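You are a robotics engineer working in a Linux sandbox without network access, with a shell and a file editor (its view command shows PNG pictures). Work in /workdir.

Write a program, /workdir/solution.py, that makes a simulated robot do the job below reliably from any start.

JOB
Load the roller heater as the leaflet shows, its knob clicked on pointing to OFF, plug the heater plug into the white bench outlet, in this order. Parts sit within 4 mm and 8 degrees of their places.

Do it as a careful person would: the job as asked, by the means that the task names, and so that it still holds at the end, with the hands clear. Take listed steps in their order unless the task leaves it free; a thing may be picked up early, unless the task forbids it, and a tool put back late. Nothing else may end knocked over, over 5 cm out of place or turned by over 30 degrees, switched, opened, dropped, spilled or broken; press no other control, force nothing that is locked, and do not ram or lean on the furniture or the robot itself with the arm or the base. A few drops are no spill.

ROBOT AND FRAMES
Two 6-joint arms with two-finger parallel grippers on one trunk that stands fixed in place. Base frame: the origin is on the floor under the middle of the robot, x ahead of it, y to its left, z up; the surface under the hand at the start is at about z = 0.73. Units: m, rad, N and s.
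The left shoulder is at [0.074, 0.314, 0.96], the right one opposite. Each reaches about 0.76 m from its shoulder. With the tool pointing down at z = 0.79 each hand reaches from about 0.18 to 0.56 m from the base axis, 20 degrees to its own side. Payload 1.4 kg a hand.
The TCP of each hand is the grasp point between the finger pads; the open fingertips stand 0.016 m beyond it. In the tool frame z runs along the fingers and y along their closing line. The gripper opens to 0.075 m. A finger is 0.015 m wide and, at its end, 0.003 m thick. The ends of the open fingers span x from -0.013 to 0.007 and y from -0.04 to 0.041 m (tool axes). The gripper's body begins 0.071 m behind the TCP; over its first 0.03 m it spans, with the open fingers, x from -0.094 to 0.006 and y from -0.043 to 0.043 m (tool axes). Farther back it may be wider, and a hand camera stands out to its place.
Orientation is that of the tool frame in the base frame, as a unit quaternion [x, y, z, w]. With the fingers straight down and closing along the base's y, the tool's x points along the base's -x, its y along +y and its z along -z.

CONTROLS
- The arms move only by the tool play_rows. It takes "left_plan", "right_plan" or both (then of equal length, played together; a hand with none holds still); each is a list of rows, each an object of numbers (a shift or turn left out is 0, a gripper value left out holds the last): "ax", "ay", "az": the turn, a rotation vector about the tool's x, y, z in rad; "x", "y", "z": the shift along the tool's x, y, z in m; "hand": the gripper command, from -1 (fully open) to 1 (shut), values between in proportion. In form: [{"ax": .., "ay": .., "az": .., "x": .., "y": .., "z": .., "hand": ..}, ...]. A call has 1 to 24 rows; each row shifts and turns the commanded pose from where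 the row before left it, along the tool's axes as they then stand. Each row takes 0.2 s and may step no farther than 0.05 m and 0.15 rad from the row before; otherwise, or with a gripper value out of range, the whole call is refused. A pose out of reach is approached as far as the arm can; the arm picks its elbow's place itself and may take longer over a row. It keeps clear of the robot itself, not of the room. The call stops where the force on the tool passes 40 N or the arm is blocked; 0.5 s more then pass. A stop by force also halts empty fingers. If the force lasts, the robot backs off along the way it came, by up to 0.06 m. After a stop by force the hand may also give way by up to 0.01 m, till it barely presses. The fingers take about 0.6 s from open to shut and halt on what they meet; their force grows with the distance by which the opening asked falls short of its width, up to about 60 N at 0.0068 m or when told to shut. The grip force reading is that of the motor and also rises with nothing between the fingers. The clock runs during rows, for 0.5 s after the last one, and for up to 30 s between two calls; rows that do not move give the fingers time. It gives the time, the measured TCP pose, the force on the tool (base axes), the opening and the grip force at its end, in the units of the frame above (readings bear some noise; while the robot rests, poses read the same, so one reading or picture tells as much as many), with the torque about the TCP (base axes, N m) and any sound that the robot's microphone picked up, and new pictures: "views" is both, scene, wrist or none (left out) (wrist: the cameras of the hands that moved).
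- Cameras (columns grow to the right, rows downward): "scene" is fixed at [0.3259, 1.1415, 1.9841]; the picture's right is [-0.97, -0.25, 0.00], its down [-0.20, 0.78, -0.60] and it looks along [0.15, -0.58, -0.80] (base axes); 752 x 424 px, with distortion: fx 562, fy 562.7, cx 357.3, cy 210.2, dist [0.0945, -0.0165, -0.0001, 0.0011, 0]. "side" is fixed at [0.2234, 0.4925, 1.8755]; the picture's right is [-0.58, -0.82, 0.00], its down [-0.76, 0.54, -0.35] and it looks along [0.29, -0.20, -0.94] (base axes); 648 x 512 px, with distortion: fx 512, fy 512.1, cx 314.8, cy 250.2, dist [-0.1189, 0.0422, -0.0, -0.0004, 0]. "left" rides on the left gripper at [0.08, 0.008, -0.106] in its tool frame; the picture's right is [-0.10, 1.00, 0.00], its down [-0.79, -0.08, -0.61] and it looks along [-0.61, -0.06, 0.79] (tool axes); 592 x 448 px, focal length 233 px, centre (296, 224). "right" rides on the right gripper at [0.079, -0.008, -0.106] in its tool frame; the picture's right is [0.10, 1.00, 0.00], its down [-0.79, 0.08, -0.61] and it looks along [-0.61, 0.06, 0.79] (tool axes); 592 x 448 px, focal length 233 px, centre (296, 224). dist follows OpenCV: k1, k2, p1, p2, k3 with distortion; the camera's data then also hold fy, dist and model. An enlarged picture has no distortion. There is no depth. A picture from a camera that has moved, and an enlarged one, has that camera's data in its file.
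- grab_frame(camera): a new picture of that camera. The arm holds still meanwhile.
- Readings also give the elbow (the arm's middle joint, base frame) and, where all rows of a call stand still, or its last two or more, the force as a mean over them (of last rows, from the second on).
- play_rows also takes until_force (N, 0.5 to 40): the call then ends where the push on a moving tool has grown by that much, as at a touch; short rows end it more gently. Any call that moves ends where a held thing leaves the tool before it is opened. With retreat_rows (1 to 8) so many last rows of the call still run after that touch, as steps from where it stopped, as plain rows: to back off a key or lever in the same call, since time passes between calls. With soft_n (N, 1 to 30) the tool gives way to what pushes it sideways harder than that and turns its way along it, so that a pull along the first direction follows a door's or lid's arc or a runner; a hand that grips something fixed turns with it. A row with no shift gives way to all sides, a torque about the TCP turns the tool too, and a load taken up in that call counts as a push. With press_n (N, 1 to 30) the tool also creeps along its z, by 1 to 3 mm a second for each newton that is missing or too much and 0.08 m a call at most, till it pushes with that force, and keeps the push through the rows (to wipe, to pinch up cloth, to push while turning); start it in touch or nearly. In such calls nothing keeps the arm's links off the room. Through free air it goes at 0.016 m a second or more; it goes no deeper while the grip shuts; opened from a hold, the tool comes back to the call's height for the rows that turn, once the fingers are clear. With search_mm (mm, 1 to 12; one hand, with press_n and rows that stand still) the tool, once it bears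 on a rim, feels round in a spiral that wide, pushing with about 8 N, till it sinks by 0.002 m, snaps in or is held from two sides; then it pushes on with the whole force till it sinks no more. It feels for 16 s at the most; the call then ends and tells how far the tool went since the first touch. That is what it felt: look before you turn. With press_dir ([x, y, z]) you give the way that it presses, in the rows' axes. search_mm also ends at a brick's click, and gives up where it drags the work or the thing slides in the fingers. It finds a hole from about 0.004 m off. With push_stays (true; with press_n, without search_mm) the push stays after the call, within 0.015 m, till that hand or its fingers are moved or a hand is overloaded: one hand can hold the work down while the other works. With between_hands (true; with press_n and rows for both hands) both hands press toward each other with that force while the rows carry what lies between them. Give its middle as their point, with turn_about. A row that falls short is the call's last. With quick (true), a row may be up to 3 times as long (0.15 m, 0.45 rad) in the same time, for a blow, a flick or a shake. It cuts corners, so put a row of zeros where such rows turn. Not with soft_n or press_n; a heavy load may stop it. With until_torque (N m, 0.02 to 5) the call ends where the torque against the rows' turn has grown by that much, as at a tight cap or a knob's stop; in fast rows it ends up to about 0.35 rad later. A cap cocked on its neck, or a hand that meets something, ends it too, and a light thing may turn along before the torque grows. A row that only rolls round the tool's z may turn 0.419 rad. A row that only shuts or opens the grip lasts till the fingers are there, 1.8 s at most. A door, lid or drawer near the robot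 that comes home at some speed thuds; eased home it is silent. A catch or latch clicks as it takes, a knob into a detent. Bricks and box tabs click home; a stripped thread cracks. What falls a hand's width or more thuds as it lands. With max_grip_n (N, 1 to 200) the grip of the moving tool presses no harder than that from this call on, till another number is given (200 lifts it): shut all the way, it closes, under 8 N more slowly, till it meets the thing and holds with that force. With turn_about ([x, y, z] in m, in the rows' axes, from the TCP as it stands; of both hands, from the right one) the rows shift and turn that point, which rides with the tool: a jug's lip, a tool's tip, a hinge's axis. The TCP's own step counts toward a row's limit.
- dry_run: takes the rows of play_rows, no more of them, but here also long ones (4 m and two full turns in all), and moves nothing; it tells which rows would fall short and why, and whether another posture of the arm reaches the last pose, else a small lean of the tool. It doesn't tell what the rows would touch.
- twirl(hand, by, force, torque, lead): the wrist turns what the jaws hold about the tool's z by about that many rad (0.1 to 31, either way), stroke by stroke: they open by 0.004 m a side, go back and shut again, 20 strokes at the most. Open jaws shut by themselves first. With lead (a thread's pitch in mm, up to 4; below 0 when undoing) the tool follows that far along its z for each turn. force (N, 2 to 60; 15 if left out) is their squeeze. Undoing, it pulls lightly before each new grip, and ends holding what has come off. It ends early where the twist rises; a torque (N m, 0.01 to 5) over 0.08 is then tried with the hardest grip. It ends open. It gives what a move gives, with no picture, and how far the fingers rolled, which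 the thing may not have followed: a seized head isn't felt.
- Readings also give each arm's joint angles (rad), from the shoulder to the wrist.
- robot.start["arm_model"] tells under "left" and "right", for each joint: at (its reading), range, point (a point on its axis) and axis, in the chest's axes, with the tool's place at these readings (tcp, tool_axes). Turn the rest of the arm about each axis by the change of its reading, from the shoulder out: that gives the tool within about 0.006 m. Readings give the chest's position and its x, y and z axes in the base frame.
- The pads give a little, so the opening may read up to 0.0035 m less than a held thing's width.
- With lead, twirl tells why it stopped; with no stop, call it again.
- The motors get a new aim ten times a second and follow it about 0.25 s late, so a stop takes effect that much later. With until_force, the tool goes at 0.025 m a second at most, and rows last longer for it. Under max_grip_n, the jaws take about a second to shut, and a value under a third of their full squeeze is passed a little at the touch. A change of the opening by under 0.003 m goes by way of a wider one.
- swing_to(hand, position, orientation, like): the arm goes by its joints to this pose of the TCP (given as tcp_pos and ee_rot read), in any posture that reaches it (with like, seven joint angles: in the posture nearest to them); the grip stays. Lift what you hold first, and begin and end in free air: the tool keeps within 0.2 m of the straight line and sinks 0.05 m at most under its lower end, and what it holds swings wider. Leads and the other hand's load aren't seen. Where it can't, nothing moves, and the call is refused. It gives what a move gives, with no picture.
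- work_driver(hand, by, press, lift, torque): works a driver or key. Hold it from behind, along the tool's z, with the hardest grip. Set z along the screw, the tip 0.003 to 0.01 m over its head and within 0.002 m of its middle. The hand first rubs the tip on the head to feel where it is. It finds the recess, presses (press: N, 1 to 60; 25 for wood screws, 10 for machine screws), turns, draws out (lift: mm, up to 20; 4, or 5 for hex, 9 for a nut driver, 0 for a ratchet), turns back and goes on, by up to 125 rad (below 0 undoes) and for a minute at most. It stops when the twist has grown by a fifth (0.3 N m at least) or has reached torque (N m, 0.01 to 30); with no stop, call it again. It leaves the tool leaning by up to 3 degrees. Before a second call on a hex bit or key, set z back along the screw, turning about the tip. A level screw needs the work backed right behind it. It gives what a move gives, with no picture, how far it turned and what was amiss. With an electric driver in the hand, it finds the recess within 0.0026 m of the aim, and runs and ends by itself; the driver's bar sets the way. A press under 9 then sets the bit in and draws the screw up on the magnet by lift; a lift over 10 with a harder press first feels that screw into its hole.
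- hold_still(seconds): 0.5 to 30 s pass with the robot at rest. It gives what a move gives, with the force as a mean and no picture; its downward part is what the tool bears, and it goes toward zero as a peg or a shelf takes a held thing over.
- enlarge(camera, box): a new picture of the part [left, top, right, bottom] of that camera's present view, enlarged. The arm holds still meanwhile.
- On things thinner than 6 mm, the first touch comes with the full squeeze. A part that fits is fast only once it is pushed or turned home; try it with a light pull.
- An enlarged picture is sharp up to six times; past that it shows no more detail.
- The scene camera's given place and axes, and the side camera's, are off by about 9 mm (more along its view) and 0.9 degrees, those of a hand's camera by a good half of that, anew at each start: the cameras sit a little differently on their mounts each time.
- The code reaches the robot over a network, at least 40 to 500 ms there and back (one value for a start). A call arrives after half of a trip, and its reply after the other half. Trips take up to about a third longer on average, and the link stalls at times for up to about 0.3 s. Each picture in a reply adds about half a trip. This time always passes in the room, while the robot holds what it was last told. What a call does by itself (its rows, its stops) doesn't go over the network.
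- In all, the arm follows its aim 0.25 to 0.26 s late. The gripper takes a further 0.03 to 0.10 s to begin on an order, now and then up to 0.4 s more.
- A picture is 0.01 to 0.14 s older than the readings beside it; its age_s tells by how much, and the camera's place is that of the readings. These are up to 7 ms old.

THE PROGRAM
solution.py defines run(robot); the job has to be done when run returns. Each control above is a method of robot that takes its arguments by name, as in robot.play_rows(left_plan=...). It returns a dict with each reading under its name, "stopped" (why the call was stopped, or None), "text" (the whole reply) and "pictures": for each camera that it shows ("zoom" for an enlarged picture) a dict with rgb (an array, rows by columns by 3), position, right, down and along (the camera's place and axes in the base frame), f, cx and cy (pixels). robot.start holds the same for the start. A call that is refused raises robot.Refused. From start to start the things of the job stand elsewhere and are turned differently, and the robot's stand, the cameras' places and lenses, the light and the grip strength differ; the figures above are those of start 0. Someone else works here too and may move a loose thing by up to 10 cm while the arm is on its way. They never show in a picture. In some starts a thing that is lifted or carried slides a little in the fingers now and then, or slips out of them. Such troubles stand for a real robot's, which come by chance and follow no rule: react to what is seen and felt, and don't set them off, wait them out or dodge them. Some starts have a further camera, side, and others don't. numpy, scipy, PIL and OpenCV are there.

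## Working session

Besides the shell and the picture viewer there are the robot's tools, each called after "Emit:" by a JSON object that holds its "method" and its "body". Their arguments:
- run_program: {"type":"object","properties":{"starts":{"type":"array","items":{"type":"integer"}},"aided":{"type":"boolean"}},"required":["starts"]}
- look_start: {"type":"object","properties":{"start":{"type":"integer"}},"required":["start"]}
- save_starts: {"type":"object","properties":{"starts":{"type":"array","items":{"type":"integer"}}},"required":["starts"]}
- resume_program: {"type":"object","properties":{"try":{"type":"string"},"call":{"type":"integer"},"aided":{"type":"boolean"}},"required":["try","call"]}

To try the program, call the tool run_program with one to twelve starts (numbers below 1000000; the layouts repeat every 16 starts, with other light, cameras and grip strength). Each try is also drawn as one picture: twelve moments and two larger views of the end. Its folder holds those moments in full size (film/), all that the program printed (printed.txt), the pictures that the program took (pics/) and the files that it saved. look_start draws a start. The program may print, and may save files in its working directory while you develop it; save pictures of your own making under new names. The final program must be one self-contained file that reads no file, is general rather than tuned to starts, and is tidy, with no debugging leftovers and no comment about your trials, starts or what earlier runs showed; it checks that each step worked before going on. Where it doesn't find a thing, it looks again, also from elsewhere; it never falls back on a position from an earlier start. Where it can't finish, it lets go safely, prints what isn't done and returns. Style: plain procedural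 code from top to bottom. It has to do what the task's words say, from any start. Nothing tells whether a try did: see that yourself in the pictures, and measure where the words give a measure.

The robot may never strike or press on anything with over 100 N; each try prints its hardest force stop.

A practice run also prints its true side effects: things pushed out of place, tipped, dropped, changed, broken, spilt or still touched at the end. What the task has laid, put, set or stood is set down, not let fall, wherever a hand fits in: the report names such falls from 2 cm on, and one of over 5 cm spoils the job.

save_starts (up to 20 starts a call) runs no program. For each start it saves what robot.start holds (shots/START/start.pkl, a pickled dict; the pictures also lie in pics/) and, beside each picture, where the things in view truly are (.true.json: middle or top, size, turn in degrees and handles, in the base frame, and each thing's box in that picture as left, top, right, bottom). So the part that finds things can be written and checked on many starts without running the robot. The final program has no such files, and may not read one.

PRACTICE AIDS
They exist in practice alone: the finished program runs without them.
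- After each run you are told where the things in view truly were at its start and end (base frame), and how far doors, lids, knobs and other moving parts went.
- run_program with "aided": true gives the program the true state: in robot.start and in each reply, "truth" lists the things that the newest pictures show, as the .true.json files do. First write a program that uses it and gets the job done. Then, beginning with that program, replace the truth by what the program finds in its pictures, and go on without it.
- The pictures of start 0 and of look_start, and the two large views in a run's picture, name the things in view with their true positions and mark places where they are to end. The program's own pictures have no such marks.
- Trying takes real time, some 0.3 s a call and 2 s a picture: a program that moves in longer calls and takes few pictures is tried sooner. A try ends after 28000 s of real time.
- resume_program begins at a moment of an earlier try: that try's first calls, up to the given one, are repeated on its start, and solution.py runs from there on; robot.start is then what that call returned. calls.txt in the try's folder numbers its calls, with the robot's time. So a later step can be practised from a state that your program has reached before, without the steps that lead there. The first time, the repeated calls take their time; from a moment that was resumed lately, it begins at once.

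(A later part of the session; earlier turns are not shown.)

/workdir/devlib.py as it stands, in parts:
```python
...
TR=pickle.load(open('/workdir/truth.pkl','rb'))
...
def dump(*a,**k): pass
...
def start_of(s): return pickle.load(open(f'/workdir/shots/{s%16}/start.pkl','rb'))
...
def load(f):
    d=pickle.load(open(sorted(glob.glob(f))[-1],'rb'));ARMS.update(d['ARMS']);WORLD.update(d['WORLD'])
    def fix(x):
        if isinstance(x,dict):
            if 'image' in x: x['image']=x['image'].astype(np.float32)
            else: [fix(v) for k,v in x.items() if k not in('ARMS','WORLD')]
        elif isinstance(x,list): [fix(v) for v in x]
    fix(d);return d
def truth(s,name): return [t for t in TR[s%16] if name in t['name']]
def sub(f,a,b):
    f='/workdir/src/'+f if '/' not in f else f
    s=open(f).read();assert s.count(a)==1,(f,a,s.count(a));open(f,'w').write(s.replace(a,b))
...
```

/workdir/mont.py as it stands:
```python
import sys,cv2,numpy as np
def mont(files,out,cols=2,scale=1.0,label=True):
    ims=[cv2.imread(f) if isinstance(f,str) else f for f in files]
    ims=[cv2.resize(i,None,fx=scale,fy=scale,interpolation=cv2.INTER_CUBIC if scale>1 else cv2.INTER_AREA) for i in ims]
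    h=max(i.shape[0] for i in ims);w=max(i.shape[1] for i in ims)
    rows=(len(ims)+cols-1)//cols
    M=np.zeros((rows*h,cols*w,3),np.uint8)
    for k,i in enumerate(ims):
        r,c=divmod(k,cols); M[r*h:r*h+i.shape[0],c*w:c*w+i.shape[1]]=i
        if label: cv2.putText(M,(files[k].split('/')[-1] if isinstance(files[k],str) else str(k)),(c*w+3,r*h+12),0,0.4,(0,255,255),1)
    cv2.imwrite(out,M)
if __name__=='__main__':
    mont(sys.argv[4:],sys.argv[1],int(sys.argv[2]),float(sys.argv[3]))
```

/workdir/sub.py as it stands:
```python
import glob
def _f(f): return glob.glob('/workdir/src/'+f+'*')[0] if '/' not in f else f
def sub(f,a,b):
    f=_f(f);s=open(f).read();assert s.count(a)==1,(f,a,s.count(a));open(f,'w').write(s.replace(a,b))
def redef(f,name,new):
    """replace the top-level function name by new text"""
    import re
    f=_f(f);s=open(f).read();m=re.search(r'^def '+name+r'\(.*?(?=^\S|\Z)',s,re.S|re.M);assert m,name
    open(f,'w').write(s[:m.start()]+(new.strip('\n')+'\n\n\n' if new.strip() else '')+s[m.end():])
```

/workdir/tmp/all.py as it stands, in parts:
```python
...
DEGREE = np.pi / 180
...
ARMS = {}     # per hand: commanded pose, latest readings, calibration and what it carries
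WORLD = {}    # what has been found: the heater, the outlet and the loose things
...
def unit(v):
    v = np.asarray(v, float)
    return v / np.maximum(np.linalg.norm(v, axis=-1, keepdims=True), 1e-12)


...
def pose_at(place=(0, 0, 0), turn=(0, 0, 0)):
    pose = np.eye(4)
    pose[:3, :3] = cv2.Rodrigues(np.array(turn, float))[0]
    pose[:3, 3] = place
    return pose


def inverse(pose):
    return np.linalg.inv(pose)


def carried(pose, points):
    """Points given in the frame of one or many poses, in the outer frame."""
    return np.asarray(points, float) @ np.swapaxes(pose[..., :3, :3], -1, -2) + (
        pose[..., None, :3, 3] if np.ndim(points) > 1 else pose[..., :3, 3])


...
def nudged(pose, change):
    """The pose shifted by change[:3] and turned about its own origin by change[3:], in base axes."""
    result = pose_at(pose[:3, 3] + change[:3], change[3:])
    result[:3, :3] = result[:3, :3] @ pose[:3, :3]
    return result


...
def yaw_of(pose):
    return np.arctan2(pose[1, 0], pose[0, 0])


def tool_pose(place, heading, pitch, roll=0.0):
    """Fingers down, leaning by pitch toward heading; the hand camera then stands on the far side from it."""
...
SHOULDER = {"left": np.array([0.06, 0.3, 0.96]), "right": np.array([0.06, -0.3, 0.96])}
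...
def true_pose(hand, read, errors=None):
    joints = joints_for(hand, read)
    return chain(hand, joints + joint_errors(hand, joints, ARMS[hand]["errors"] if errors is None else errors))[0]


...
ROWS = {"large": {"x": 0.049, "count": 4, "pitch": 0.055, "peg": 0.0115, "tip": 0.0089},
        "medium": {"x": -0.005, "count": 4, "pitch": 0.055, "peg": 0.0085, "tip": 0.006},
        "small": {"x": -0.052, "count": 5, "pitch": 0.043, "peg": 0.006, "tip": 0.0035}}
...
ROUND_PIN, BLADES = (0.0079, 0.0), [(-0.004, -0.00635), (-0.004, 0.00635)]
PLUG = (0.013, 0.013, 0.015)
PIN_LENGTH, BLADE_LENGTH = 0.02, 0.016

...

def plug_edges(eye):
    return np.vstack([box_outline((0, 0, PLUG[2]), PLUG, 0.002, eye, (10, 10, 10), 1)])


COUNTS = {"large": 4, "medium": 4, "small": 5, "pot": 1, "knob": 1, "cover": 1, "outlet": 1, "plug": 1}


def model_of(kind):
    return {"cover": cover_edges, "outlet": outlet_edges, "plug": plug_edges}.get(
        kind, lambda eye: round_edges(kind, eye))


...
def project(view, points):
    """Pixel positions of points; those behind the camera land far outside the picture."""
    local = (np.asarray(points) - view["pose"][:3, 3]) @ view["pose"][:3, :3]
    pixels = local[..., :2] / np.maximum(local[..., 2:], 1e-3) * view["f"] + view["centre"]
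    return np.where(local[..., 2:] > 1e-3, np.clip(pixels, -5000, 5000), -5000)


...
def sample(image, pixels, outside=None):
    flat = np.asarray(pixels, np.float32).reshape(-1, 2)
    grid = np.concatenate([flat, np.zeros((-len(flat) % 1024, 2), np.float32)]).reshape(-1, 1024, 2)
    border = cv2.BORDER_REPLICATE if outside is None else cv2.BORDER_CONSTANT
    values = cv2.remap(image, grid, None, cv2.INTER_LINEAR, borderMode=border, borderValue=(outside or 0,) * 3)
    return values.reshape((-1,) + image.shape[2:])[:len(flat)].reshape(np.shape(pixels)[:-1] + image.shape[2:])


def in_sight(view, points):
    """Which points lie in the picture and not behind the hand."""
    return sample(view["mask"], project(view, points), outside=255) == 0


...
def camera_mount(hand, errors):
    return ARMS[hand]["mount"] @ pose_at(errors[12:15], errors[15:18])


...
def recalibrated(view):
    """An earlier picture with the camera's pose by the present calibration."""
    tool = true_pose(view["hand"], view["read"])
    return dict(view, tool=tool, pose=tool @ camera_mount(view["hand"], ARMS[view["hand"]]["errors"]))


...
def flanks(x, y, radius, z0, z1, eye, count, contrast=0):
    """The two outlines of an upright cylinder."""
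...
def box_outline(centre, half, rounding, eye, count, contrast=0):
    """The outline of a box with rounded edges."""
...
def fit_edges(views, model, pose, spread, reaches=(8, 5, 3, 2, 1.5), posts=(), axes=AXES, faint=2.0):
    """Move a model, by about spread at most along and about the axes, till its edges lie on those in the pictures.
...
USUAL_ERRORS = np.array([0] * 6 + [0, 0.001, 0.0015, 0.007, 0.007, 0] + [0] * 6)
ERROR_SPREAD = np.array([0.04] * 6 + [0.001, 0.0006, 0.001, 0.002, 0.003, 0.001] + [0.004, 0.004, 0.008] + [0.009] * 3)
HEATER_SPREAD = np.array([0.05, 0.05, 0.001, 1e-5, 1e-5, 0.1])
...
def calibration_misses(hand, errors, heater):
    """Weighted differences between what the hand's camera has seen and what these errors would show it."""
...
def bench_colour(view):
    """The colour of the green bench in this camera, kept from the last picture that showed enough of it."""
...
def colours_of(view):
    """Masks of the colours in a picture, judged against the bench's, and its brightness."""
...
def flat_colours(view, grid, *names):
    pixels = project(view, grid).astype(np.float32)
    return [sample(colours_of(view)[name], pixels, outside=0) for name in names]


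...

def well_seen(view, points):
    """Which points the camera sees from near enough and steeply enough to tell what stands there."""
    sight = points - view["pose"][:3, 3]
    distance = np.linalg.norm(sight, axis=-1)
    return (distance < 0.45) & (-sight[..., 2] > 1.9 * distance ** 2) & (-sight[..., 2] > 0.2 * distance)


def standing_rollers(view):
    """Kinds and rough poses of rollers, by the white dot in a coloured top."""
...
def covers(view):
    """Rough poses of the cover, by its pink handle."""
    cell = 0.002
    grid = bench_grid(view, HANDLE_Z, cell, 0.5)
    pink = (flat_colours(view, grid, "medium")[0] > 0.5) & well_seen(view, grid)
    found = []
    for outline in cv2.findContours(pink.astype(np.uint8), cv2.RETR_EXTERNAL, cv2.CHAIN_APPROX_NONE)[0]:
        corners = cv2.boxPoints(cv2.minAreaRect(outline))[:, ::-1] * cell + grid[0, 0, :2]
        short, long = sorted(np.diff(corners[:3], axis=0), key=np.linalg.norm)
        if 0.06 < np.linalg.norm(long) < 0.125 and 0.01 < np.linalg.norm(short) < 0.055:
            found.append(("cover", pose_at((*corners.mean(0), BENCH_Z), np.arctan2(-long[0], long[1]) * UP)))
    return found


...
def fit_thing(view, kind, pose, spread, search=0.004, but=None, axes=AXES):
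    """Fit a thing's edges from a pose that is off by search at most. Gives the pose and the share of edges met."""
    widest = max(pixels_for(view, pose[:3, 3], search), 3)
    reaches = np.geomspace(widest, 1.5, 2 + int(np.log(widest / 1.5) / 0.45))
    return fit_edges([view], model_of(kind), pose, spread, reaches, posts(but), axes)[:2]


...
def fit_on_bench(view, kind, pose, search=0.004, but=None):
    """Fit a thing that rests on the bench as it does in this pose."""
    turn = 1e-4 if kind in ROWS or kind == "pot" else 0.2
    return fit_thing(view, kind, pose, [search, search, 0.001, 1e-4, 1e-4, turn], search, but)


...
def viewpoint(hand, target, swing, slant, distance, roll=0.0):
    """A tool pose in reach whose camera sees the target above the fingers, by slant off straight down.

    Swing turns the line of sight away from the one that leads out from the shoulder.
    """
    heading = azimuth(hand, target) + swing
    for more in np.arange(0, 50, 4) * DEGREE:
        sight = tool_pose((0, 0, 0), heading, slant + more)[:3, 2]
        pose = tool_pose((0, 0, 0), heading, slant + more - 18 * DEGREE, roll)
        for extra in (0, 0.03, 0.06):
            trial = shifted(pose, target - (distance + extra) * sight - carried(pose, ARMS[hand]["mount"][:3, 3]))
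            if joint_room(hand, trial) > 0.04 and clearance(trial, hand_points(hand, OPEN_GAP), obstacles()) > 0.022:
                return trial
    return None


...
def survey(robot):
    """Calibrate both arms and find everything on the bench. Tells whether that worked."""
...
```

View /workdir/tmp/b.png

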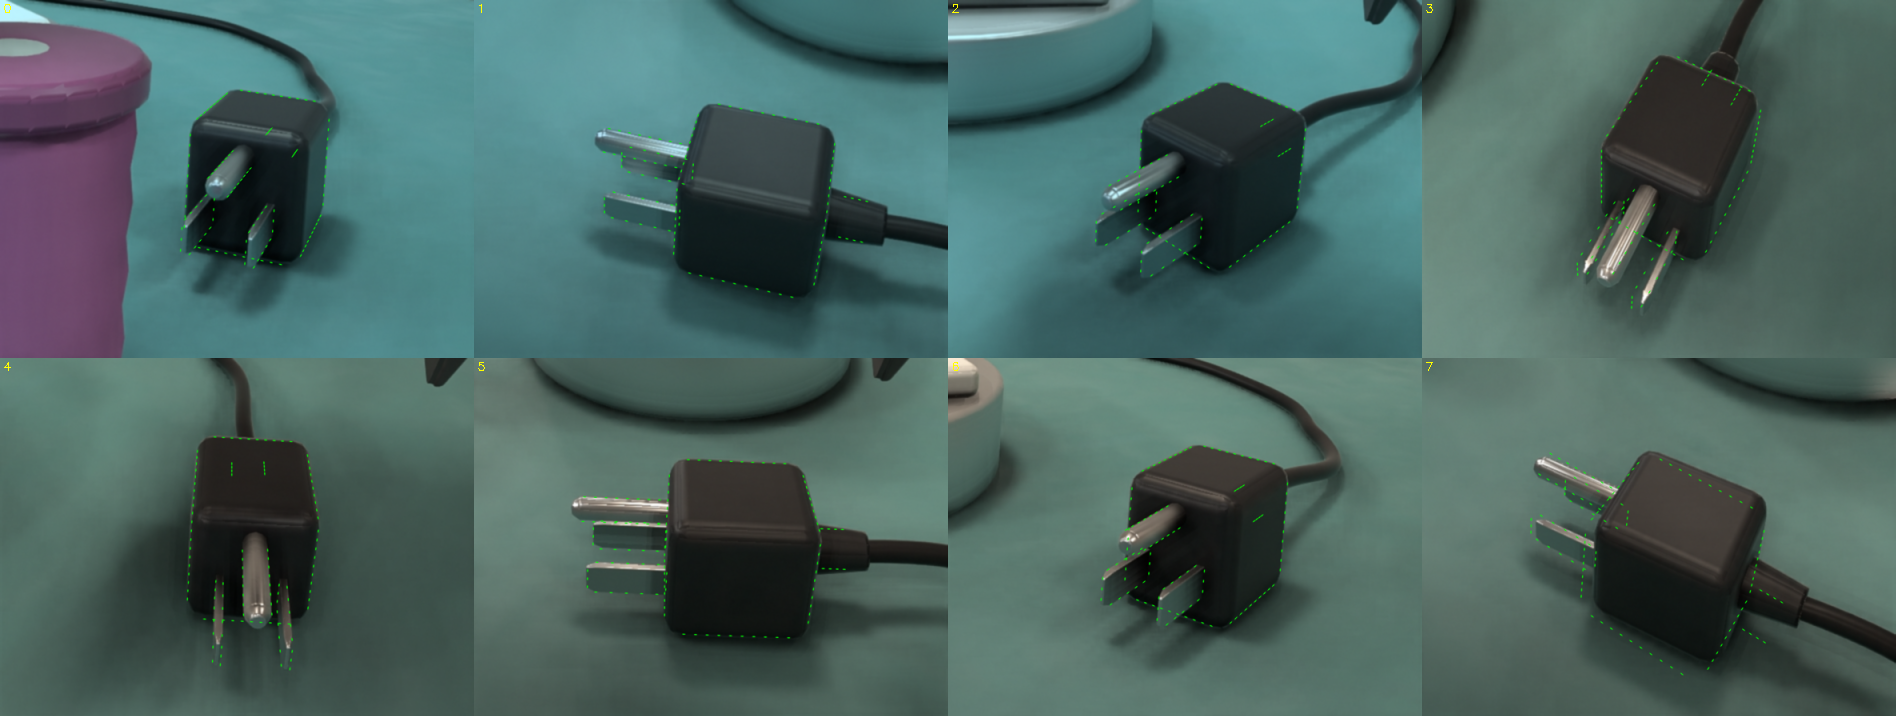

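View /workdir/tmp/a.png

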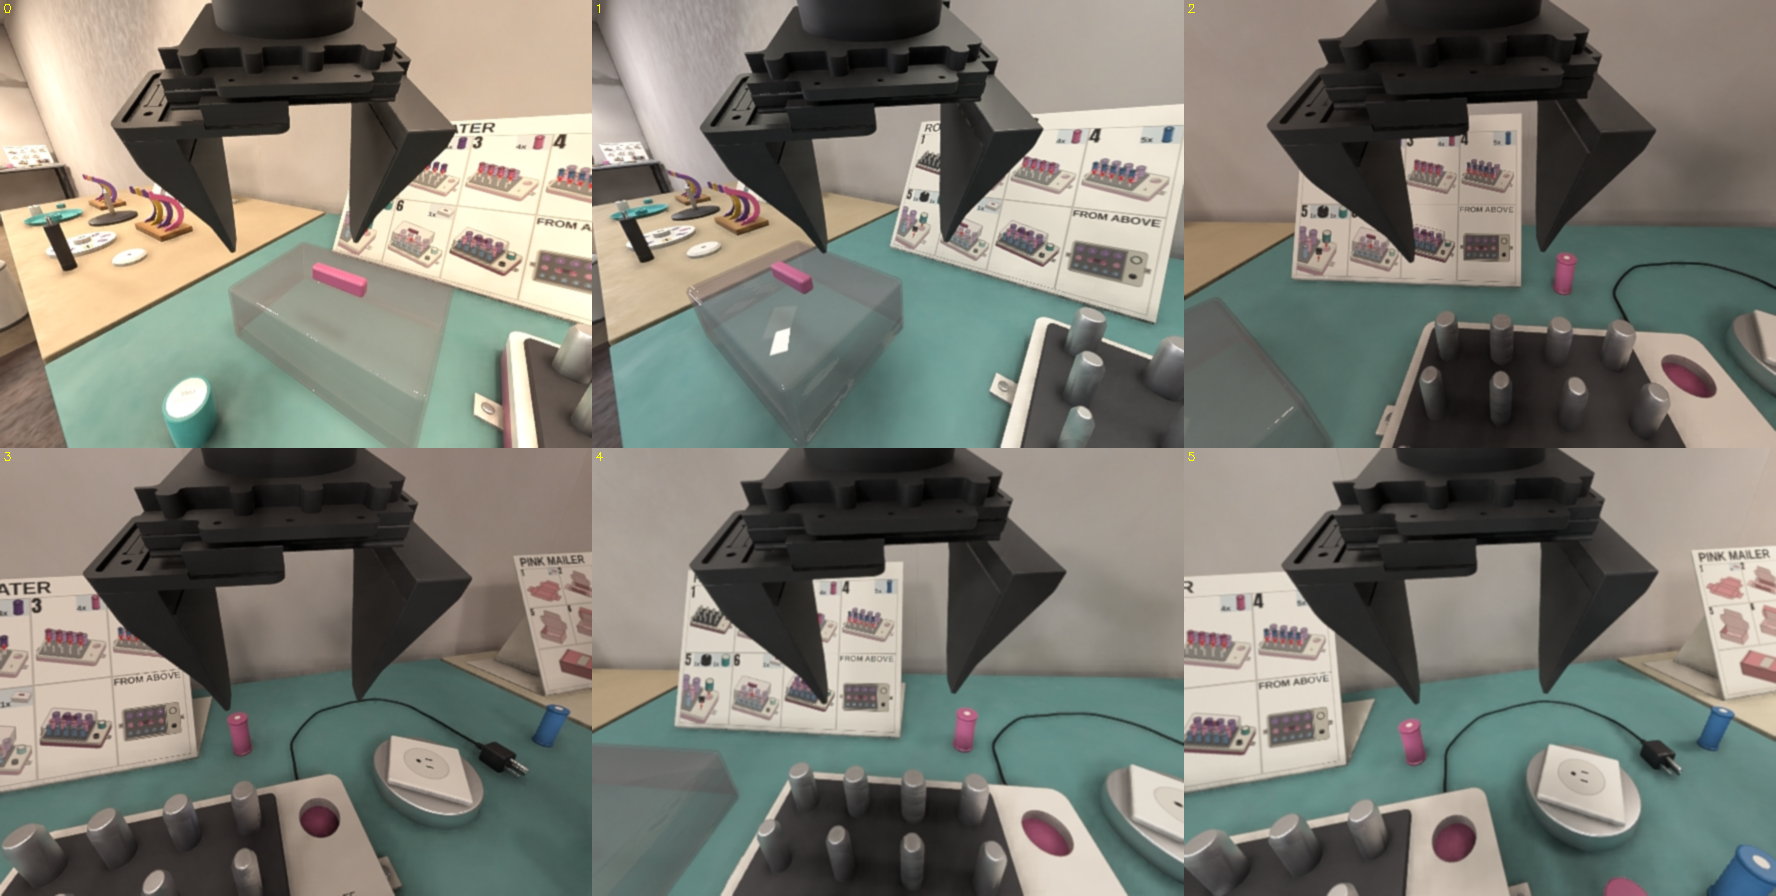

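```bash
cd /workdir; python - <<'E'
from sub import *
sub('25_','''PLUG = (0.013, 0.013, 0.015)
PIN_LENGTH, BLADE_LENGTH = 0.02, 0.016''','''PLUG = (0.0137, 0.0125, 0.0149)    # half sizes of the body
PIN_LENGTH, BLADE_LENGTH = 0.021, 0.016''')
redef('25_','plug_edges','''
def plug_edges(eye):
    body = box_outline((0, 0, PLUG[2]), PLUG, 0.0029, eye, (10, 10, 10), 1)
    pins = np.vstack([flanks(*ROUND_PIN, 0.0024, 0.002 - PIN_LENGTH, -0.001, eye, 8)] +
                     [box_outline((*blade, -BLADE_LENGTH / 2), (0.0033, 0.0007, BLADE_LENGTH / 2), 0.0002, eye, (2, 0, 4))
                      for blade in BLADES])
    sight = np.linspace(0, 0.04, 20)[:, None, None] * unit(eye - pins[:, :3]) + pins[:, :3]
    return np.vstack([body, pins[~(np.abs(sight - (0, 0, PLUG[2])) < PLUG).all(2).any(0)]])
''')
sub('45_','''        sight = tool_pose((0, 0, 0), heading, slant + more)[:3, 2]''','''        sight = tool_pose((0, 0, 0), heading, slant + max(more - 12 * DEGREE, 0))[:3, 2]''')
E
cat > t2.py <<'E'
from devlib import *
ims=[]
for f,s in (('010',0),('010',10),('010',3),('009',15),('010',1)):
    d=load(f'runs/{f}_start{s}/d*survey.pkl');t=truth(s,'cover')[0]
    for i in (7,8,9,10,11):
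        v=recalibrated(d['views'][i]);c=np.array([*t['centre'][:2],.82])
        for k,p in covers(v):
            if np.linalg.norm(p[:2,3]-c[:2])<.05:
                q,sh=fit_on_bench(v,k,p,.012);print(s,i,(p[:2,3]-c[:2])*1e3,round(yaw_of(p)/DEGREE),'->',(q[:2,3]-c[:2])*1e3,round(yaw_of(q)/DEGREE,1),t['yaw']+90,round(sh,2))
        if in_sight(v,c): print('   ',s,i,well_seen(v,c),flat_colours(v,c[None],'medium'),np.log(sample(v['image'],project(v,c[None]))+2)-np.log(bench_colour(v)+2))
E
python t2.py
```

```text
    0 8 True [array([0.], dtype=float32)] [[ 0.07  -0.12  -0.111]]
    0 9 False [array([0.], dtype=float32)] [[ 0.029 -0.222 -0.203]]
    10 8 False [array([1.], dtype=float32)] [[ 0.595 -0.305  0.013]]
    10 9 False [array([1.], dtype=float32)] [[ 0.637 -0.171  0.119]]
    10 10 False [array([1.], dtype=float32)] [[ 0.727 -0.165  0.145]]
    3 8 False [array([1.], dtype=float32)] [[ 0.189 -0.763 -0.371]]
    3 9 False [array([1.], dtype=float32)] [[ 0.218 -0.709 -0.35 ]]
    3 10 False [array([1.], dtype=float32)] [[ 0.434 -0.501 -0.133]]
    15 7 False [array([1.], dtype=float32)] [[ 0.547 -0.262  0.013]]
    15 9 False [array([1.], dtype=float32)] [[ 0.668 -0.217  0.09 ]]
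    15 10 False [array([1.], dtype=float32)] [[ 0.619 -0.255  0.055]]
    15 11 False [array([1.], dtype=float32)] [[ 0.616 -0.252  0.063]]
    1 7 False [array([1.], dtype=float32)] [[ 0.27  -0.559 -0.217]]
1 8 [  4.612 -14.037] -4 -> [ 2.959 -8.278] -3.4 -3.0 0.66
    1 8 True [array([1.], dtype=float32)] [[ 0.227 -0.657 -0.291]]
    1 9 False [array([1.], dtype=float32)] [[ 0.187 -0.664 -0.301]]
    1 10 False [array([1.], dtype=float32)] [[ 0.27  -0.606 -0.259]]
```

```bash
cd /workdir; python - <<'E'
from sub import *
sub('42_','''    pink = (flat_colours(view, grid, "medium")[0] > 0.5) & well_seen(view, grid)
''','''    pink = (flat_colours(view, grid, "medium")[0] > 0.5) & well_seen(view, grid, 1.0)
''')
sub('42_','def well_seen(view, points):','def well_seen(view, points, fineness=1.7):')
sub('42_','> 1.9 * distance ** 2','> fineness * distance ** 2')
sub('42_','0.01 < np.linalg.norm(short) < 0.055','0.01 < np.linalg.norm(short) < 0.07')
sub('44_','''    return fit_thing(view, kind, pose, [search, search, 0.001, 1e-4, 1e-4, turn], search, but)''','''    return fit_thing(view, kind, pose, [search, search, 0.002, 0.005, 0.005, turn], search, but)''')
E
python t2.py | grep -v '^   '; cat >> t2.py <<'E'
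d=load(f'runs/010_start0/d*survey.pkl');v=recalibrated(d['views'][8]);print(bench_colour(v),covers(v),WORLD['heater'][:3,3])
m=colours_of(v);im=bgr(v);im2=np.dstack([m['small'],m['large'],m['medium']])*255
mont([im[::-1,::-1].copy(),im2[::-1,::-1].astype(np.uint8).copy()],'tmp/a.png',2,1)
E
python t2.py | tail -5
```

```text
0 8 [ 42.083 -22.383] -12 -> [ 37.275 -25.165] -12.9 -10.0 0.71
10 8 [-4.301 13.578] -7 -> [-6.853  8.463] -6.9 -8.0 0.86
10 9 [-2.218  4.547] -6 -> [-4.55   9.366] -7.2 -8.0 0.92
3 8 [8.112 1.094] 43 -> [ 6.489 -4.817] 42.7 225.0 0.69
3 9 [13.558  2.277] 43 -> [ 9.484 -2.571] 43.1 225.0 0.75
15 11 [7.594 1.767] -47 -> [8.066 3.128] -48.0 -48.0 0.85
1 8 [ 5.294 -5.167] -4 -> [ 2.963 -8.234] -3.4 -3.0 0.69
1 9 [ 6.361 -7.763] -5 -> [ 3.004 -9.95 ] -3.8 -3.0 0.82
    1 10 False [array([1.], dtype=float32)] [[ 0.27  -0.606 -0.259]]
[142.559 176.238 156.719] [('cover', array([[ 0.977,  0.212,  0.   ,  0.69 ],
       [-0.212,  0.977,  0.   ,  0.586],
       [ 0.   ,  0.   ,  1.   ,  0.73 ],
       [ 0.   ,  0.   ,  0.   ,  1.   ]]))] [0.618 0.292 0.729]
```

View /workdir/tmp/a.png

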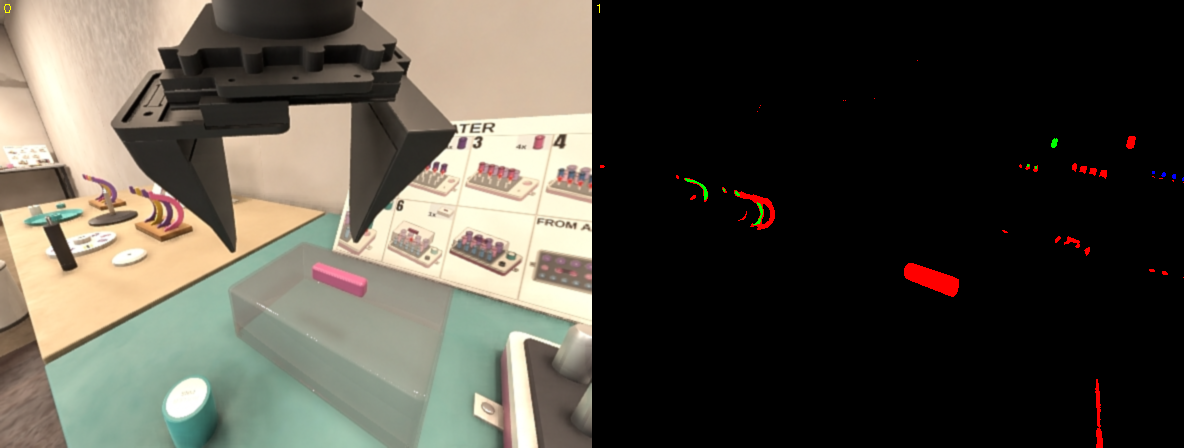

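```bash
cd /workdir; grep -E "sight|left \[|right \[" runs/010_start0/log.txt | cut -c1-200; cat > t2.py <<'E'
from devlib import *
import devlib
devlib.VERB=False
for f in sorted(glob.glob('runs/010*/d*survey.pkl')):
    d=load(f);s=int(f.split('start')[1].split('/')[0]);E=[]
    for t in WORLD['things']:
        if t['kind'] in ROWS: E.append(min([t['pose'][:2,3]-x['centre'][:2] for x in TR[s] if t['kind'] in x['name']],key=np.linalg.norm)*1e3)
    print(s,[len(a['sightings']) for a in ARMS.values()],np.round(np.mean(E,0),1),np.round(np.std(E,0),1),WORLD['heater'][:3,3],round(yaw_of(WORLD['heater'])/DEGREE,1),[np.round(np.sqrt((calibration_misses(h,ARMS[h]['errors'],WORLD['heater'])[22:].reshape(-1,6)**2).mean(1)),1).tolist() for h in ARMS])
E
python t2.py
```

```text
  21.3 #8 c2 sight left True 0.9324 [  3.16  -6.09 -23.68 -25.26  97.17  -7.36]
  24.8 #10 c2 sight left True 0.9642 [ 0.15  0.72 -0.26  3.58  2.96 -0.79]
  28.5 #12 c3 sight left True 0.9439 [0.81 0.68 0.59 2.35 1.03 1.81]
  33.4 #14 c3 sight left False 0.8833 [ 1.25 -0.28  1.34 -0.52 -4.02  2.36]
  37.3 #16 c3 sight left False 0.9605 [-3.17 -1.09 -3.98 -2.04 11.79 -1.05]
  43.2 #20 c3 sight left False 0.8571 [ 1.31  0.2   1.16  2.36 -9.78  1.01]
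  48.5 #22 c4 sight left False 0.9052 [  3.9   -1.78   1.48  -6.82 -12.89   1.49]
  53.1 #24 c4 sight left False 0.9338 [-0.01 -0.25 -0.1  -1.41 -2.74 -0.03]
  57.6 #26 c4 sight left False 0.7949 [-0.12 -0.05 -0.12  1.48 -1.42  2.45]
  96.5 #44 c8 sight right True 0.8642 [-28.64   6.03   2.87  33.26  13.19 -13.91]
 102.4 #46 c10 sight right True 0.8283 [ 1.05  0.87 -0.96 -1.35 -4.77  2.24]
 108.3 #48 c12 sight right True 0.7755 [ 0.17 -1.46 -0.08 -0.36  1.33 -1.06]
 113.3 #50 c12 sight right False 0.8 [-1.38 -0.15  0.89 -0.34  7.35 -2.61]
 117.3 #52 c12 sight right False 0.5485 [  3.03   2.45   0.89  -1.95 -11.11  -2.34]
 117.3 #52 c15 sight right True 0.7455 [ 1.48  1.68  2.45  1.54 -1.26 -0.71]
 327.7 #133 c63 left [-57.76   0.14  20.26 -73.44  26.25   8.35   0.     0.22   1.52   7.35  11.16   0.    -1.6    0.49  -4.75   2.82  -2.14  -3.85]
 327.7 #133 c63 right [-42.12  12.8   16.47  36.3  -25.26 -17.73   0.     0.1    1.09   6.9    8.17   0.    -0.43  -4.77   1.94   0.02  -0.3    0.19]
0 [9, 5] [ 12.4 -17.4] [9.1 3.4] [0.618 0.292 0.729] -12.8 [[0.7, 0.5, 1.1, 0.8, 4.7, 0.7, 1.2, 0.4, 0.4], [0.4, 1.3, 0.9, 1.6, 0.4]]
1 [9, 5] [-7.3 -9. ] [9.7 4.7] [0.594 0.379 0.73 ] -11.3 [[1.1, 1.0, 1.4, 1.0, 0.8, 1.1, 1.4, 0.6, 0.8], [2.3, 1.8, 0.5, 2.2, 0.7]]
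10 [9, 5] [3.6 6.3] [1.7 2.5] [0.595 0.397 0.73 ] -9.5 [[0.5, 0.8, 1.2, 0.5, 0.7, 1.1, 1.0, 0.4, 0.8], [0.7, 1.2, 0.8, 2.5, 1.0]]
14 [9, 5] [-3.  -3.8] [3.1 1.8] [0.597 0.244 0.73 ] -10.7 [[1.0, 1.1, 1.5, 1.1, 0.8, 1.8, 0.9, 0.6, 0.7], [2.4, 1.6, 0.5, 1.7, 0.8]]
3 [9, 5] [-6.1 -6.1] [3.5 2.2] [0.559 0.346 0.731] -11.1 [[0.8, 0.9, 0.8, 1.4, 0.7, 1.2, 1.5, 0.8, 0.4], [0.8, 2.1, 0.7, 1.6, 1.2]]
4 [9, 5] [-4.7 -7. ] [2.8 1.9] [0.596 0.31  0.73 ] -11.2 [[0.4, 0.7, 1.5, 1.4, 1.0, 0.9, 1.3, 1.0, 0.9], [1.0, 1.7, 0.7, 1.9, 0.6]]
5 [9, 5] [ 3.9 21.2] [9.2 6. ] [0.551 0.312 0.73 ] -6.9 [[1.6, 0.7, 0.9, 1.7, 1.1, 0.9, 2.0, 1.2, 0.9], [0.9, 1.7, 2.1, 2.2, 1.0]]
6 [9, 5] [-5.1 -1.5] [2. 1.] [0.591 0.247 0.73 ] -10.3 [[0.9, 0.7, 0.9, 1.3, 0.9, 0.8, 1.5, 0.6, 0.7], [1.2, 1.5, 0.5, 1.4, 0.6]]
7 [9, 5] [-3.6 -8.1] [3.1 2.1] [0.597 0.236 0.73 ] -11.5 [[0.8, 0.7, 1.0, 1.6, 1.1, 0.8, 1.6, 0.9, 0.8], [1.1, 1.8, 1.1, 1.1, 1.0]]
8 [9, 2] [-11.8  -5.9] [13.1  8.7] [0.589 0.31  0.731] -11.1 [[0.3, 1.3, 1.0, 1.9, 1.8, 1.6, 1.6, 1.0, 0.9], [0.2, 0.3]]
```

```bash
cd /workdir; cat > t5.py <<'E'
from devlib import *
import devlib
devlib.VERB=False
out={}
for f in sorted(glob.glob('runs/010*/d*survey.pkl'))+sorted(glob.glob('runs/009*/d*survey.pkl')):
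    d=load(f);s=int(f.split('start')[1].split('/')[0]);S=[];WORLD['things']=[]
    for iv,v in enumerate(d['views']):
        if not v: continue
        v=recalibrated(v)
        for kind,p in standing_rollers(v):
            q,sh=fit_on_bench(v,kind,p)
            if sh<.6: continue
            q,sh,I=fit_edges([v],model_of(kind),q,[.02,.02,.02,.01,.01,1e-4],(2,1.5,1.5))
            if sh<.7: continue
            T=[x['centre'] for x in TR[s] if kind in x['name']];k=np.argmin([np.linalg.norm(q[:2,3]-c[:2]) for c in T])
            m=carried(q,(0,0,.031));J=np.hstack([np.eye(3),-np.cross(np.eye(3),q[:3,2]*.031).T*-1]);C=J@inverse(I)@J.T
            R=v['pose'][:3,:3]
            S.append(dict(hand=v['hand'],iv=iv,read=v['read'],local=carried(inverse(v['pose']),m),C=R.T@C@R,id=(kind,k),true=np.array(T[k])))
    out[s]=dict(S=S,ARMS=pickle.loads(pickle.dumps(ARMS)),heater=WORLD['heater'])
    print(s,len(S),np.median([np.sqrt(np.linalg.eigvalsh(x['C'])) for x in S],0)*1e3)
pickle.dump(out,open('tmp/land.pkl','wb'))
E
python t5.py
```

```text
0 62 [0.184 0.271 3.255]
1 39 [0.226 0.313 3.589]
10 47 [0.203 0.293 3.474]
14 41 [0.202 0.307 3.452]
3 42 [0.219 0.316 3.659]
4 46 [0.199 0.299 3.297]
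5 50 [0.195 0.281 3.106]
6 36 [0.214 0.29  3.436]
7 47 [0.203 0.284 3.314]
8 50 [0.185 0.279 3.165]
12 31 [0.228 0.297 3.856]
15 43 [0.205 0.299 3.779]
2 30 [0.202 0.282 2.876]
9 40 [0.181 0.267 2.997]
```

```bash
cd /workdir; cat > t6.py <<'E'
from devlib import *
from scipy.optimize import least_squares
D=pickle.load(open('tmp/land.pkl','rb'))
def solve(s,mode,US=USUAL_ERRORS,SP=ERROR_SPREAD):
    o=D[s];ARMS.update(pickle.loads(pickle.dumps(o['ARMS'])));S=o['S'];H0=o['heater']
    hands=np.array([x['hand'] for x in S]);reads=np.array([x['read'] for x in S]);loc=np.array([x['local'] for x in S]);true=np.array([x['true'] for x in S])
    ids=[x['id'] for x in S];U=sorted(set(ids));idx=np.array([U.index(i) for i in ids])
    def cams(E):
        C=np.zeros((len(S),4,4))
        for h,e in E.items(): C[hands==h]=true_pose(h,reads[hands==h],e)@camera_mount(h,e)
        return C
    C=cams({h:ARMS[h]['errors'] for h in ARMS});Cov=np.array([c[:3,:3]@x['C']@c[:3,:3].T+np.eye(3)*.0007**2 for c,x in zip(C,S)]);Inf=inverse(Cov);W=np.swapaxes(np.linalg.cholesky(Inf),1,2)
    def res(p,full=False):
        E={'left':p[:18]*SP+US,'right':p[18:36]*SP+US};H=nudged(H0,p[36:]*HEATER_SPREAD)
        r=[p[:36],p[[39,40]],[(H[2,3]-.73)/.0005]]+[calibration_misses(h,E[h],H)[18:] for h in E]
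        P=(cams(E)@np.c_[loc,np.ones(len(S))][:,:,None])[:,:3,0]-[0,0,.761]
        if mode=='truth': L=true-[0,0,.761]
        else:
            A=np.zeros((len(U),2,2));b=np.zeros((len(U),2));np.add.at(A,idx,Inf[:,:2,:2]);np.add.at(b,idx,(Inf@P[:,:,None])[:,:2,0])
            L=np.c_[np.linalg.solve(A,b[:,:,None])[:,:,0],np.zeros(len(U))][idx]
        m=(W@(P-L)[:,:,None])[:,:,0]
        if full: return E,H,P-true+[0,0,.761],m,np.concatenate(r[3:]),L-true+[0,0,.761]
        return np.concatenate(r+([m.ravel()] if mode!='none' else []))
    p0=np.r_[(ARMS['left']['errors']-US)/SP,(ARMS['right']['errors']-US)/SP,np.zeros(6)]
    p=least_squares(res,p0,loss='soft_l1',f_scale=2.5,max_nfev=15).x
    return res(p,True)
if __name__=='__main__':
  EE=[]
  for s in D:
    print(s,end=' ')
    for mode in('none','land','truth'):
        E,H,dp,m,r,dl=solve(s,mode)
        print('|',mode,np.round(dl.mean(0)[:2]*1e3,1),np.round(dl.std(0)[:2]*1e3,1),'%.1f %.1f'%(np.sqrt((m**2).mean()),np.sqrt((r**2).mean())),end=' ')
    print();EE+=list(E.values())
  print(np.mean(EE,0)*1e3,np.std(EE,0)*1e3)
E
python t6.py
```

```text
0 | none [ 14.7 -18.4] [8.2 2.9] 2.2 1.4 | land [ 14.  -19.6] [8.9 2.7] 1.5 1.7 | truth [0. 0.] [0. 0.] 4.4 3.2 
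1 | none [-3.9 -6.6] [4.  2.7] 5.1 1.3 | land [-5.8 -5.9] [4.  2.3] 4.7 1.6 | truth [0. 0.] [0. 0.] 5.6 2.4 
10 | none [3.  5.9] [0.9 1.6] 1.7 1.0 | land [0.2 5.2] [1.1 1.1] 1.0 1.4 | truth [0. 0.] [0. 0.] 1.3 1.7 
14 | none [-1.3 -3. ] [2.7 1.1] 2.0 1.2 | land [-3.  -4.6] [3. 1.] 1.2 1.6 | truth [0. 0.] [0. 0.] 2.1 1.5 
3 | none [-5.8 -5.6] [2.6 1.3] 2.1 1.1 | land [-8.7 -4.7] [2.6 1.2] 1.5 1.5 | truth [0. 0.] [0. 0.] 3.3 1.7 
4 | none [-3.2 -6.4] [2.7 1.5] 1.7 1.1 | land [-6.1 -8.1] [3.  1.5] 1.1 1.4 | truth [0. 0.] [0. 0.] 2.6 1.6 
5 | none [-0.1 21.6] [9.1 5.4] 1.8 1.4 | land [-2.6 19.6] [8.6 4.6] 1.1 1.8 | truth [0. 0.] [0. 0.] 2.8 3.4 
6 | none [-4.9 -0.9] [1.3 0.7] 1.7 1.0 | land [-6.6 -2.8] [1.2 0.4] 1.1 1.2 | truth [0. 0.] [0. 0.] 2.2 1.2 
7 | none [-1. -8.] [2.3 1.5] 3.9 1.1 | land [-3.8 -7.5] [2.  1.3] 3.1 1.6 | truth [0. 0.] [0. 0.] 3.7 1.8 
8 | none [-7.8 -5.8] [4.1 1.6] 4.3 1.2 | land [-11.4  -5.1] [3.9 1.4] 3.9 1.5 | truth [0. 0.] [0. 0.] 5.6 1.9 
12 | none [-5.8  2.5] [0.6 0.8] 1.2 1.2 | land [-6.8  3.7] [1.1 0.8] 0.9 1.3 | truth [0. 0.] [0. 0.] 2.2 1.6 
15 | none [ 6.9 -0. ] [0.6 1.8] 1.3 1.0 | land [6.  1.5] [0.7 1.8] 1.1 1.0 | truth [0. 0.] [0. 0.] 1.3 1.8 
2 | none [-1.  -0.6] [1.  0.9] 1.1 0.9 | land [-1.5  0.3] [0.5 0.7] 0.8 1.0 | truth [0. 0.] [0. 0.] 1.1 1.0 
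9 | none [-2.4  0.1] [0.9 1.3] 1.4 1.2 | land [-3.3  1.5] [0.5 1.1] 1.0 1.3 | truth [0. 0.] [0. 0.] 1.6 1.3 
[-3.903 -0.19  17.803 11.876 -1.814  5.17  -0.     0.709  2.164  8.4   10.479  0.    -1.704  1.309  1.806  1.251  2.597 -0.968] [11.213 32.948 35.101 39.607 24.648 32.674  0.     1.259  1.601  4.123 19.799  0.     3.64   3.593  7.241  7.388 11.178  5.193]
```

```bash
cd /workdir; cat > t6.py <<'E'
from devlib import *
from scipy.optimize import least_squares
D=pickle.load(open('tmp/land.pkl','rb'))
tp0=true_pose
X={}
def true_pose(h,read,e=None):
    P=tp0(h,read,e)
    return X[h]@P
import devlib;devlib.true_pose=true_pose
def solve(s,mode,trunk,mounts,US=USUAL_ERRORS,SP=ERROR_SPREAD):
    o=D[s];ARMS.update(pickle.loads(pickle.dumps(o['ARMS'])));S=o['S'];H0=o['heater'];X.update(left=np.eye(4),right=np.eye(4))
    hands=np.array([x['hand'] for x in S]);reads=np.array([x['read'] for x in S]);loc=np.array([x['local'] for x in S]);true=np.array([x['true'] for x in S])
    ids=[x['id'] for x in S];U=sorted(set(ids));idx=np.array([U.index(i) for i in ids])
    def cams(E):
        C=np.zeros((len(S),4,4))
        for h,e in E.items(): C[hands==h]=true_pose(h,reads[hands==h],e)@camera_mount(h,e)
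        return C
    C=cams({h:ARMS[h]['errors'] for h in ARMS});Cov=np.array([c[:3,:3]@x['C']@c[:3,:3].T+np.eye(3)*.0007**2 for c,x in zip(C,S)]);Inf=inverse(Cov);W=np.swapaxes(np.linalg.cholesky(Inf),1,2)
    ok=np.linalg.norm((C@np.c_[loc,np.ones(len(S))][:,:,None])[:,:2,0]-true[:,:2],axis=1)<.05
    W[~ok]*=1e-3;Inf[~ok]*=1e-6
    def res(p,full=False):
        E={'left':p[:18]*SP+US,'right':p[18:36]*SP+US};H=nudged(H0,p[36:42]*HEATER_SPREAD)
        T=p[42:48]*trunk;c=pose_at((0,0,.96))
        for h,m in (('left',p[48:54]*mounts),('right',p[54:60]*mounts)): X[h]=nudged(c,T)@inverse(c)@nudged(pose_at(SHOULDER[h]),m)@pose_at(-SHOULDER[h])
        r=[p[:36],p[42:],p[[39,40]],[(H[2,3]-.73)/.0005]]+[calibration_misses(h,E[h],H)[18:] for h in E]
        P=(cams(E)@np.c_[loc,np.ones(len(S))][:,:,None])[:,:3,0]-[0,0,.761]
        if mode=='truth': L=true-[0,0,.761]
        else:
            A=np.zeros((len(U),2,2));b=np.zeros((len(U),2));np.add.at(A,idx,Inf[:,:2,:2]);np.add.at(b,idx,(Inf@P[:,:,None])[:,:2,0])
            L=np.c_[np.linalg.solve(A,b[:,:,None])[:,:,0],np.zeros(len(U))][idx]
        m=(W@(P-L)[:,:,None])[:,:,0]
        if full: return E,H,p,m,np.concatenate(r[4:]),(L-true+[0,0,.761])[ok]
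        return np.concatenate(r+([m.ravel()] if mode!='none' else []))
    p0=np.r_[(ARMS['left']['errors']-US)/SP,(ARMS['right']['errors']-US)/SP,np.zeros(24)]
    p=least_squares(res,p0,loss='soft_l1',f_scale=2.5,max_nfev=12).x
    return res(p,True)
if __name__=='__main__':
  EE=[];tr=np.array([.01]*3+[.04]*3)
  for s in D:
    print(s,end=' ')
    for trunk,mounts in((tr,0),):
        E,H,p,m,r,dl=solve(s,'truth',trunk,mounts)
        print('| %.1f %.1f'%(np.sqrt((m**2).mean()),np.sqrt((r**2).mean())),np.round(p[42:48]*trunk*1e3,1),round(yaw_of(H)/DEGREE,1),end=' ')
    print();EE+=list(E.values())
  print(np.mean(EE,0)*1e3,np.std(EE,0)*1e3)
E
python t6.py; python -c "
from devlib import *
print(start_of(0)['arm_model'].keys(),[ (k,v) for k,v in start_of(5).items() if 'chest' in k])"
```

```text
0 | 1.5 1.6 [ -7.5  -2.7  -2.1  -2.6 -11.5  49.6] -10.3 
1 | 5.1 1.6 [ 9.5 -0.  -5.8  4.  -8.7 19.4] -10.3 
10 | 0.7 0.9 [ -3.4  -1.9  -4.   -0.7 -15.8  -9.5] -10.3 
14 | 0.8 1.2 [  1.2  -3.1  -2.7  -3.2 -19.8  16.5] -10.2 
3 | 1.4 1.3 [  7.8  -2.6  -5.3  -0.5 -16.6  16.7] -10.2 
4 | 0.9 1.0 [  5.4  -1.5  -4.3   5.  -17.3  19.6] -10.4 
5 | 0.7 1.1 [ -6.1   0.9  -4.1   0.4 -22.9 -47.6] -10.3 
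6 | 0.8 0.9 [  5.4   0.   -4.5   3.2 -17.4   5.2] -10.3 
7 | 3.3 1.3 [  5.4   0.8  -7.4   7.7 -10.6  19.7] -10.3 
8 | 4.5 1.2 [ 12.4   0.8  -6.4   2.6 -16.4  11. ] -10.3 
12 | 0.7 1.1 [  5.7  -1.3  -2.6  -4.7 -11.2  -5.4] -10.2 
15 | 1.2 0.8 [ -7.5   0.7  -1.2  -1.7 -15.3  -4. ] -10.3 
2 | 0.6 0.7 [  1.3  -1.3  -2.5   0.  -13.5   2.8] -10.3 
9 | 0.7 0.8 [  2.5  -1.2  -3.7  -0.1 -19.9   0.7] -10.4 
[-8.093  0.754  9.102 14.846  0.629  7.53   0.     1.026  1.548  7.858 14.392 -0.    -1.629  1.488  1.55   2.071  1.63  -0.553] [21.165 10.597 12.704 41.465 25.683 32.438  0.     0.386  0.956  2.45   3.197  0.     3.504  3.477  7.013  5.807  6.361  3.925]
dict_keys(['left', 'right']) [('chest position', [-0.0001, 0.0001, 0.9599]), ('chest axes', [[1.0, 0.0, 0.0], [0.0, 1.0, 0.0], [0.0, 0.0, 1.0]])]
```

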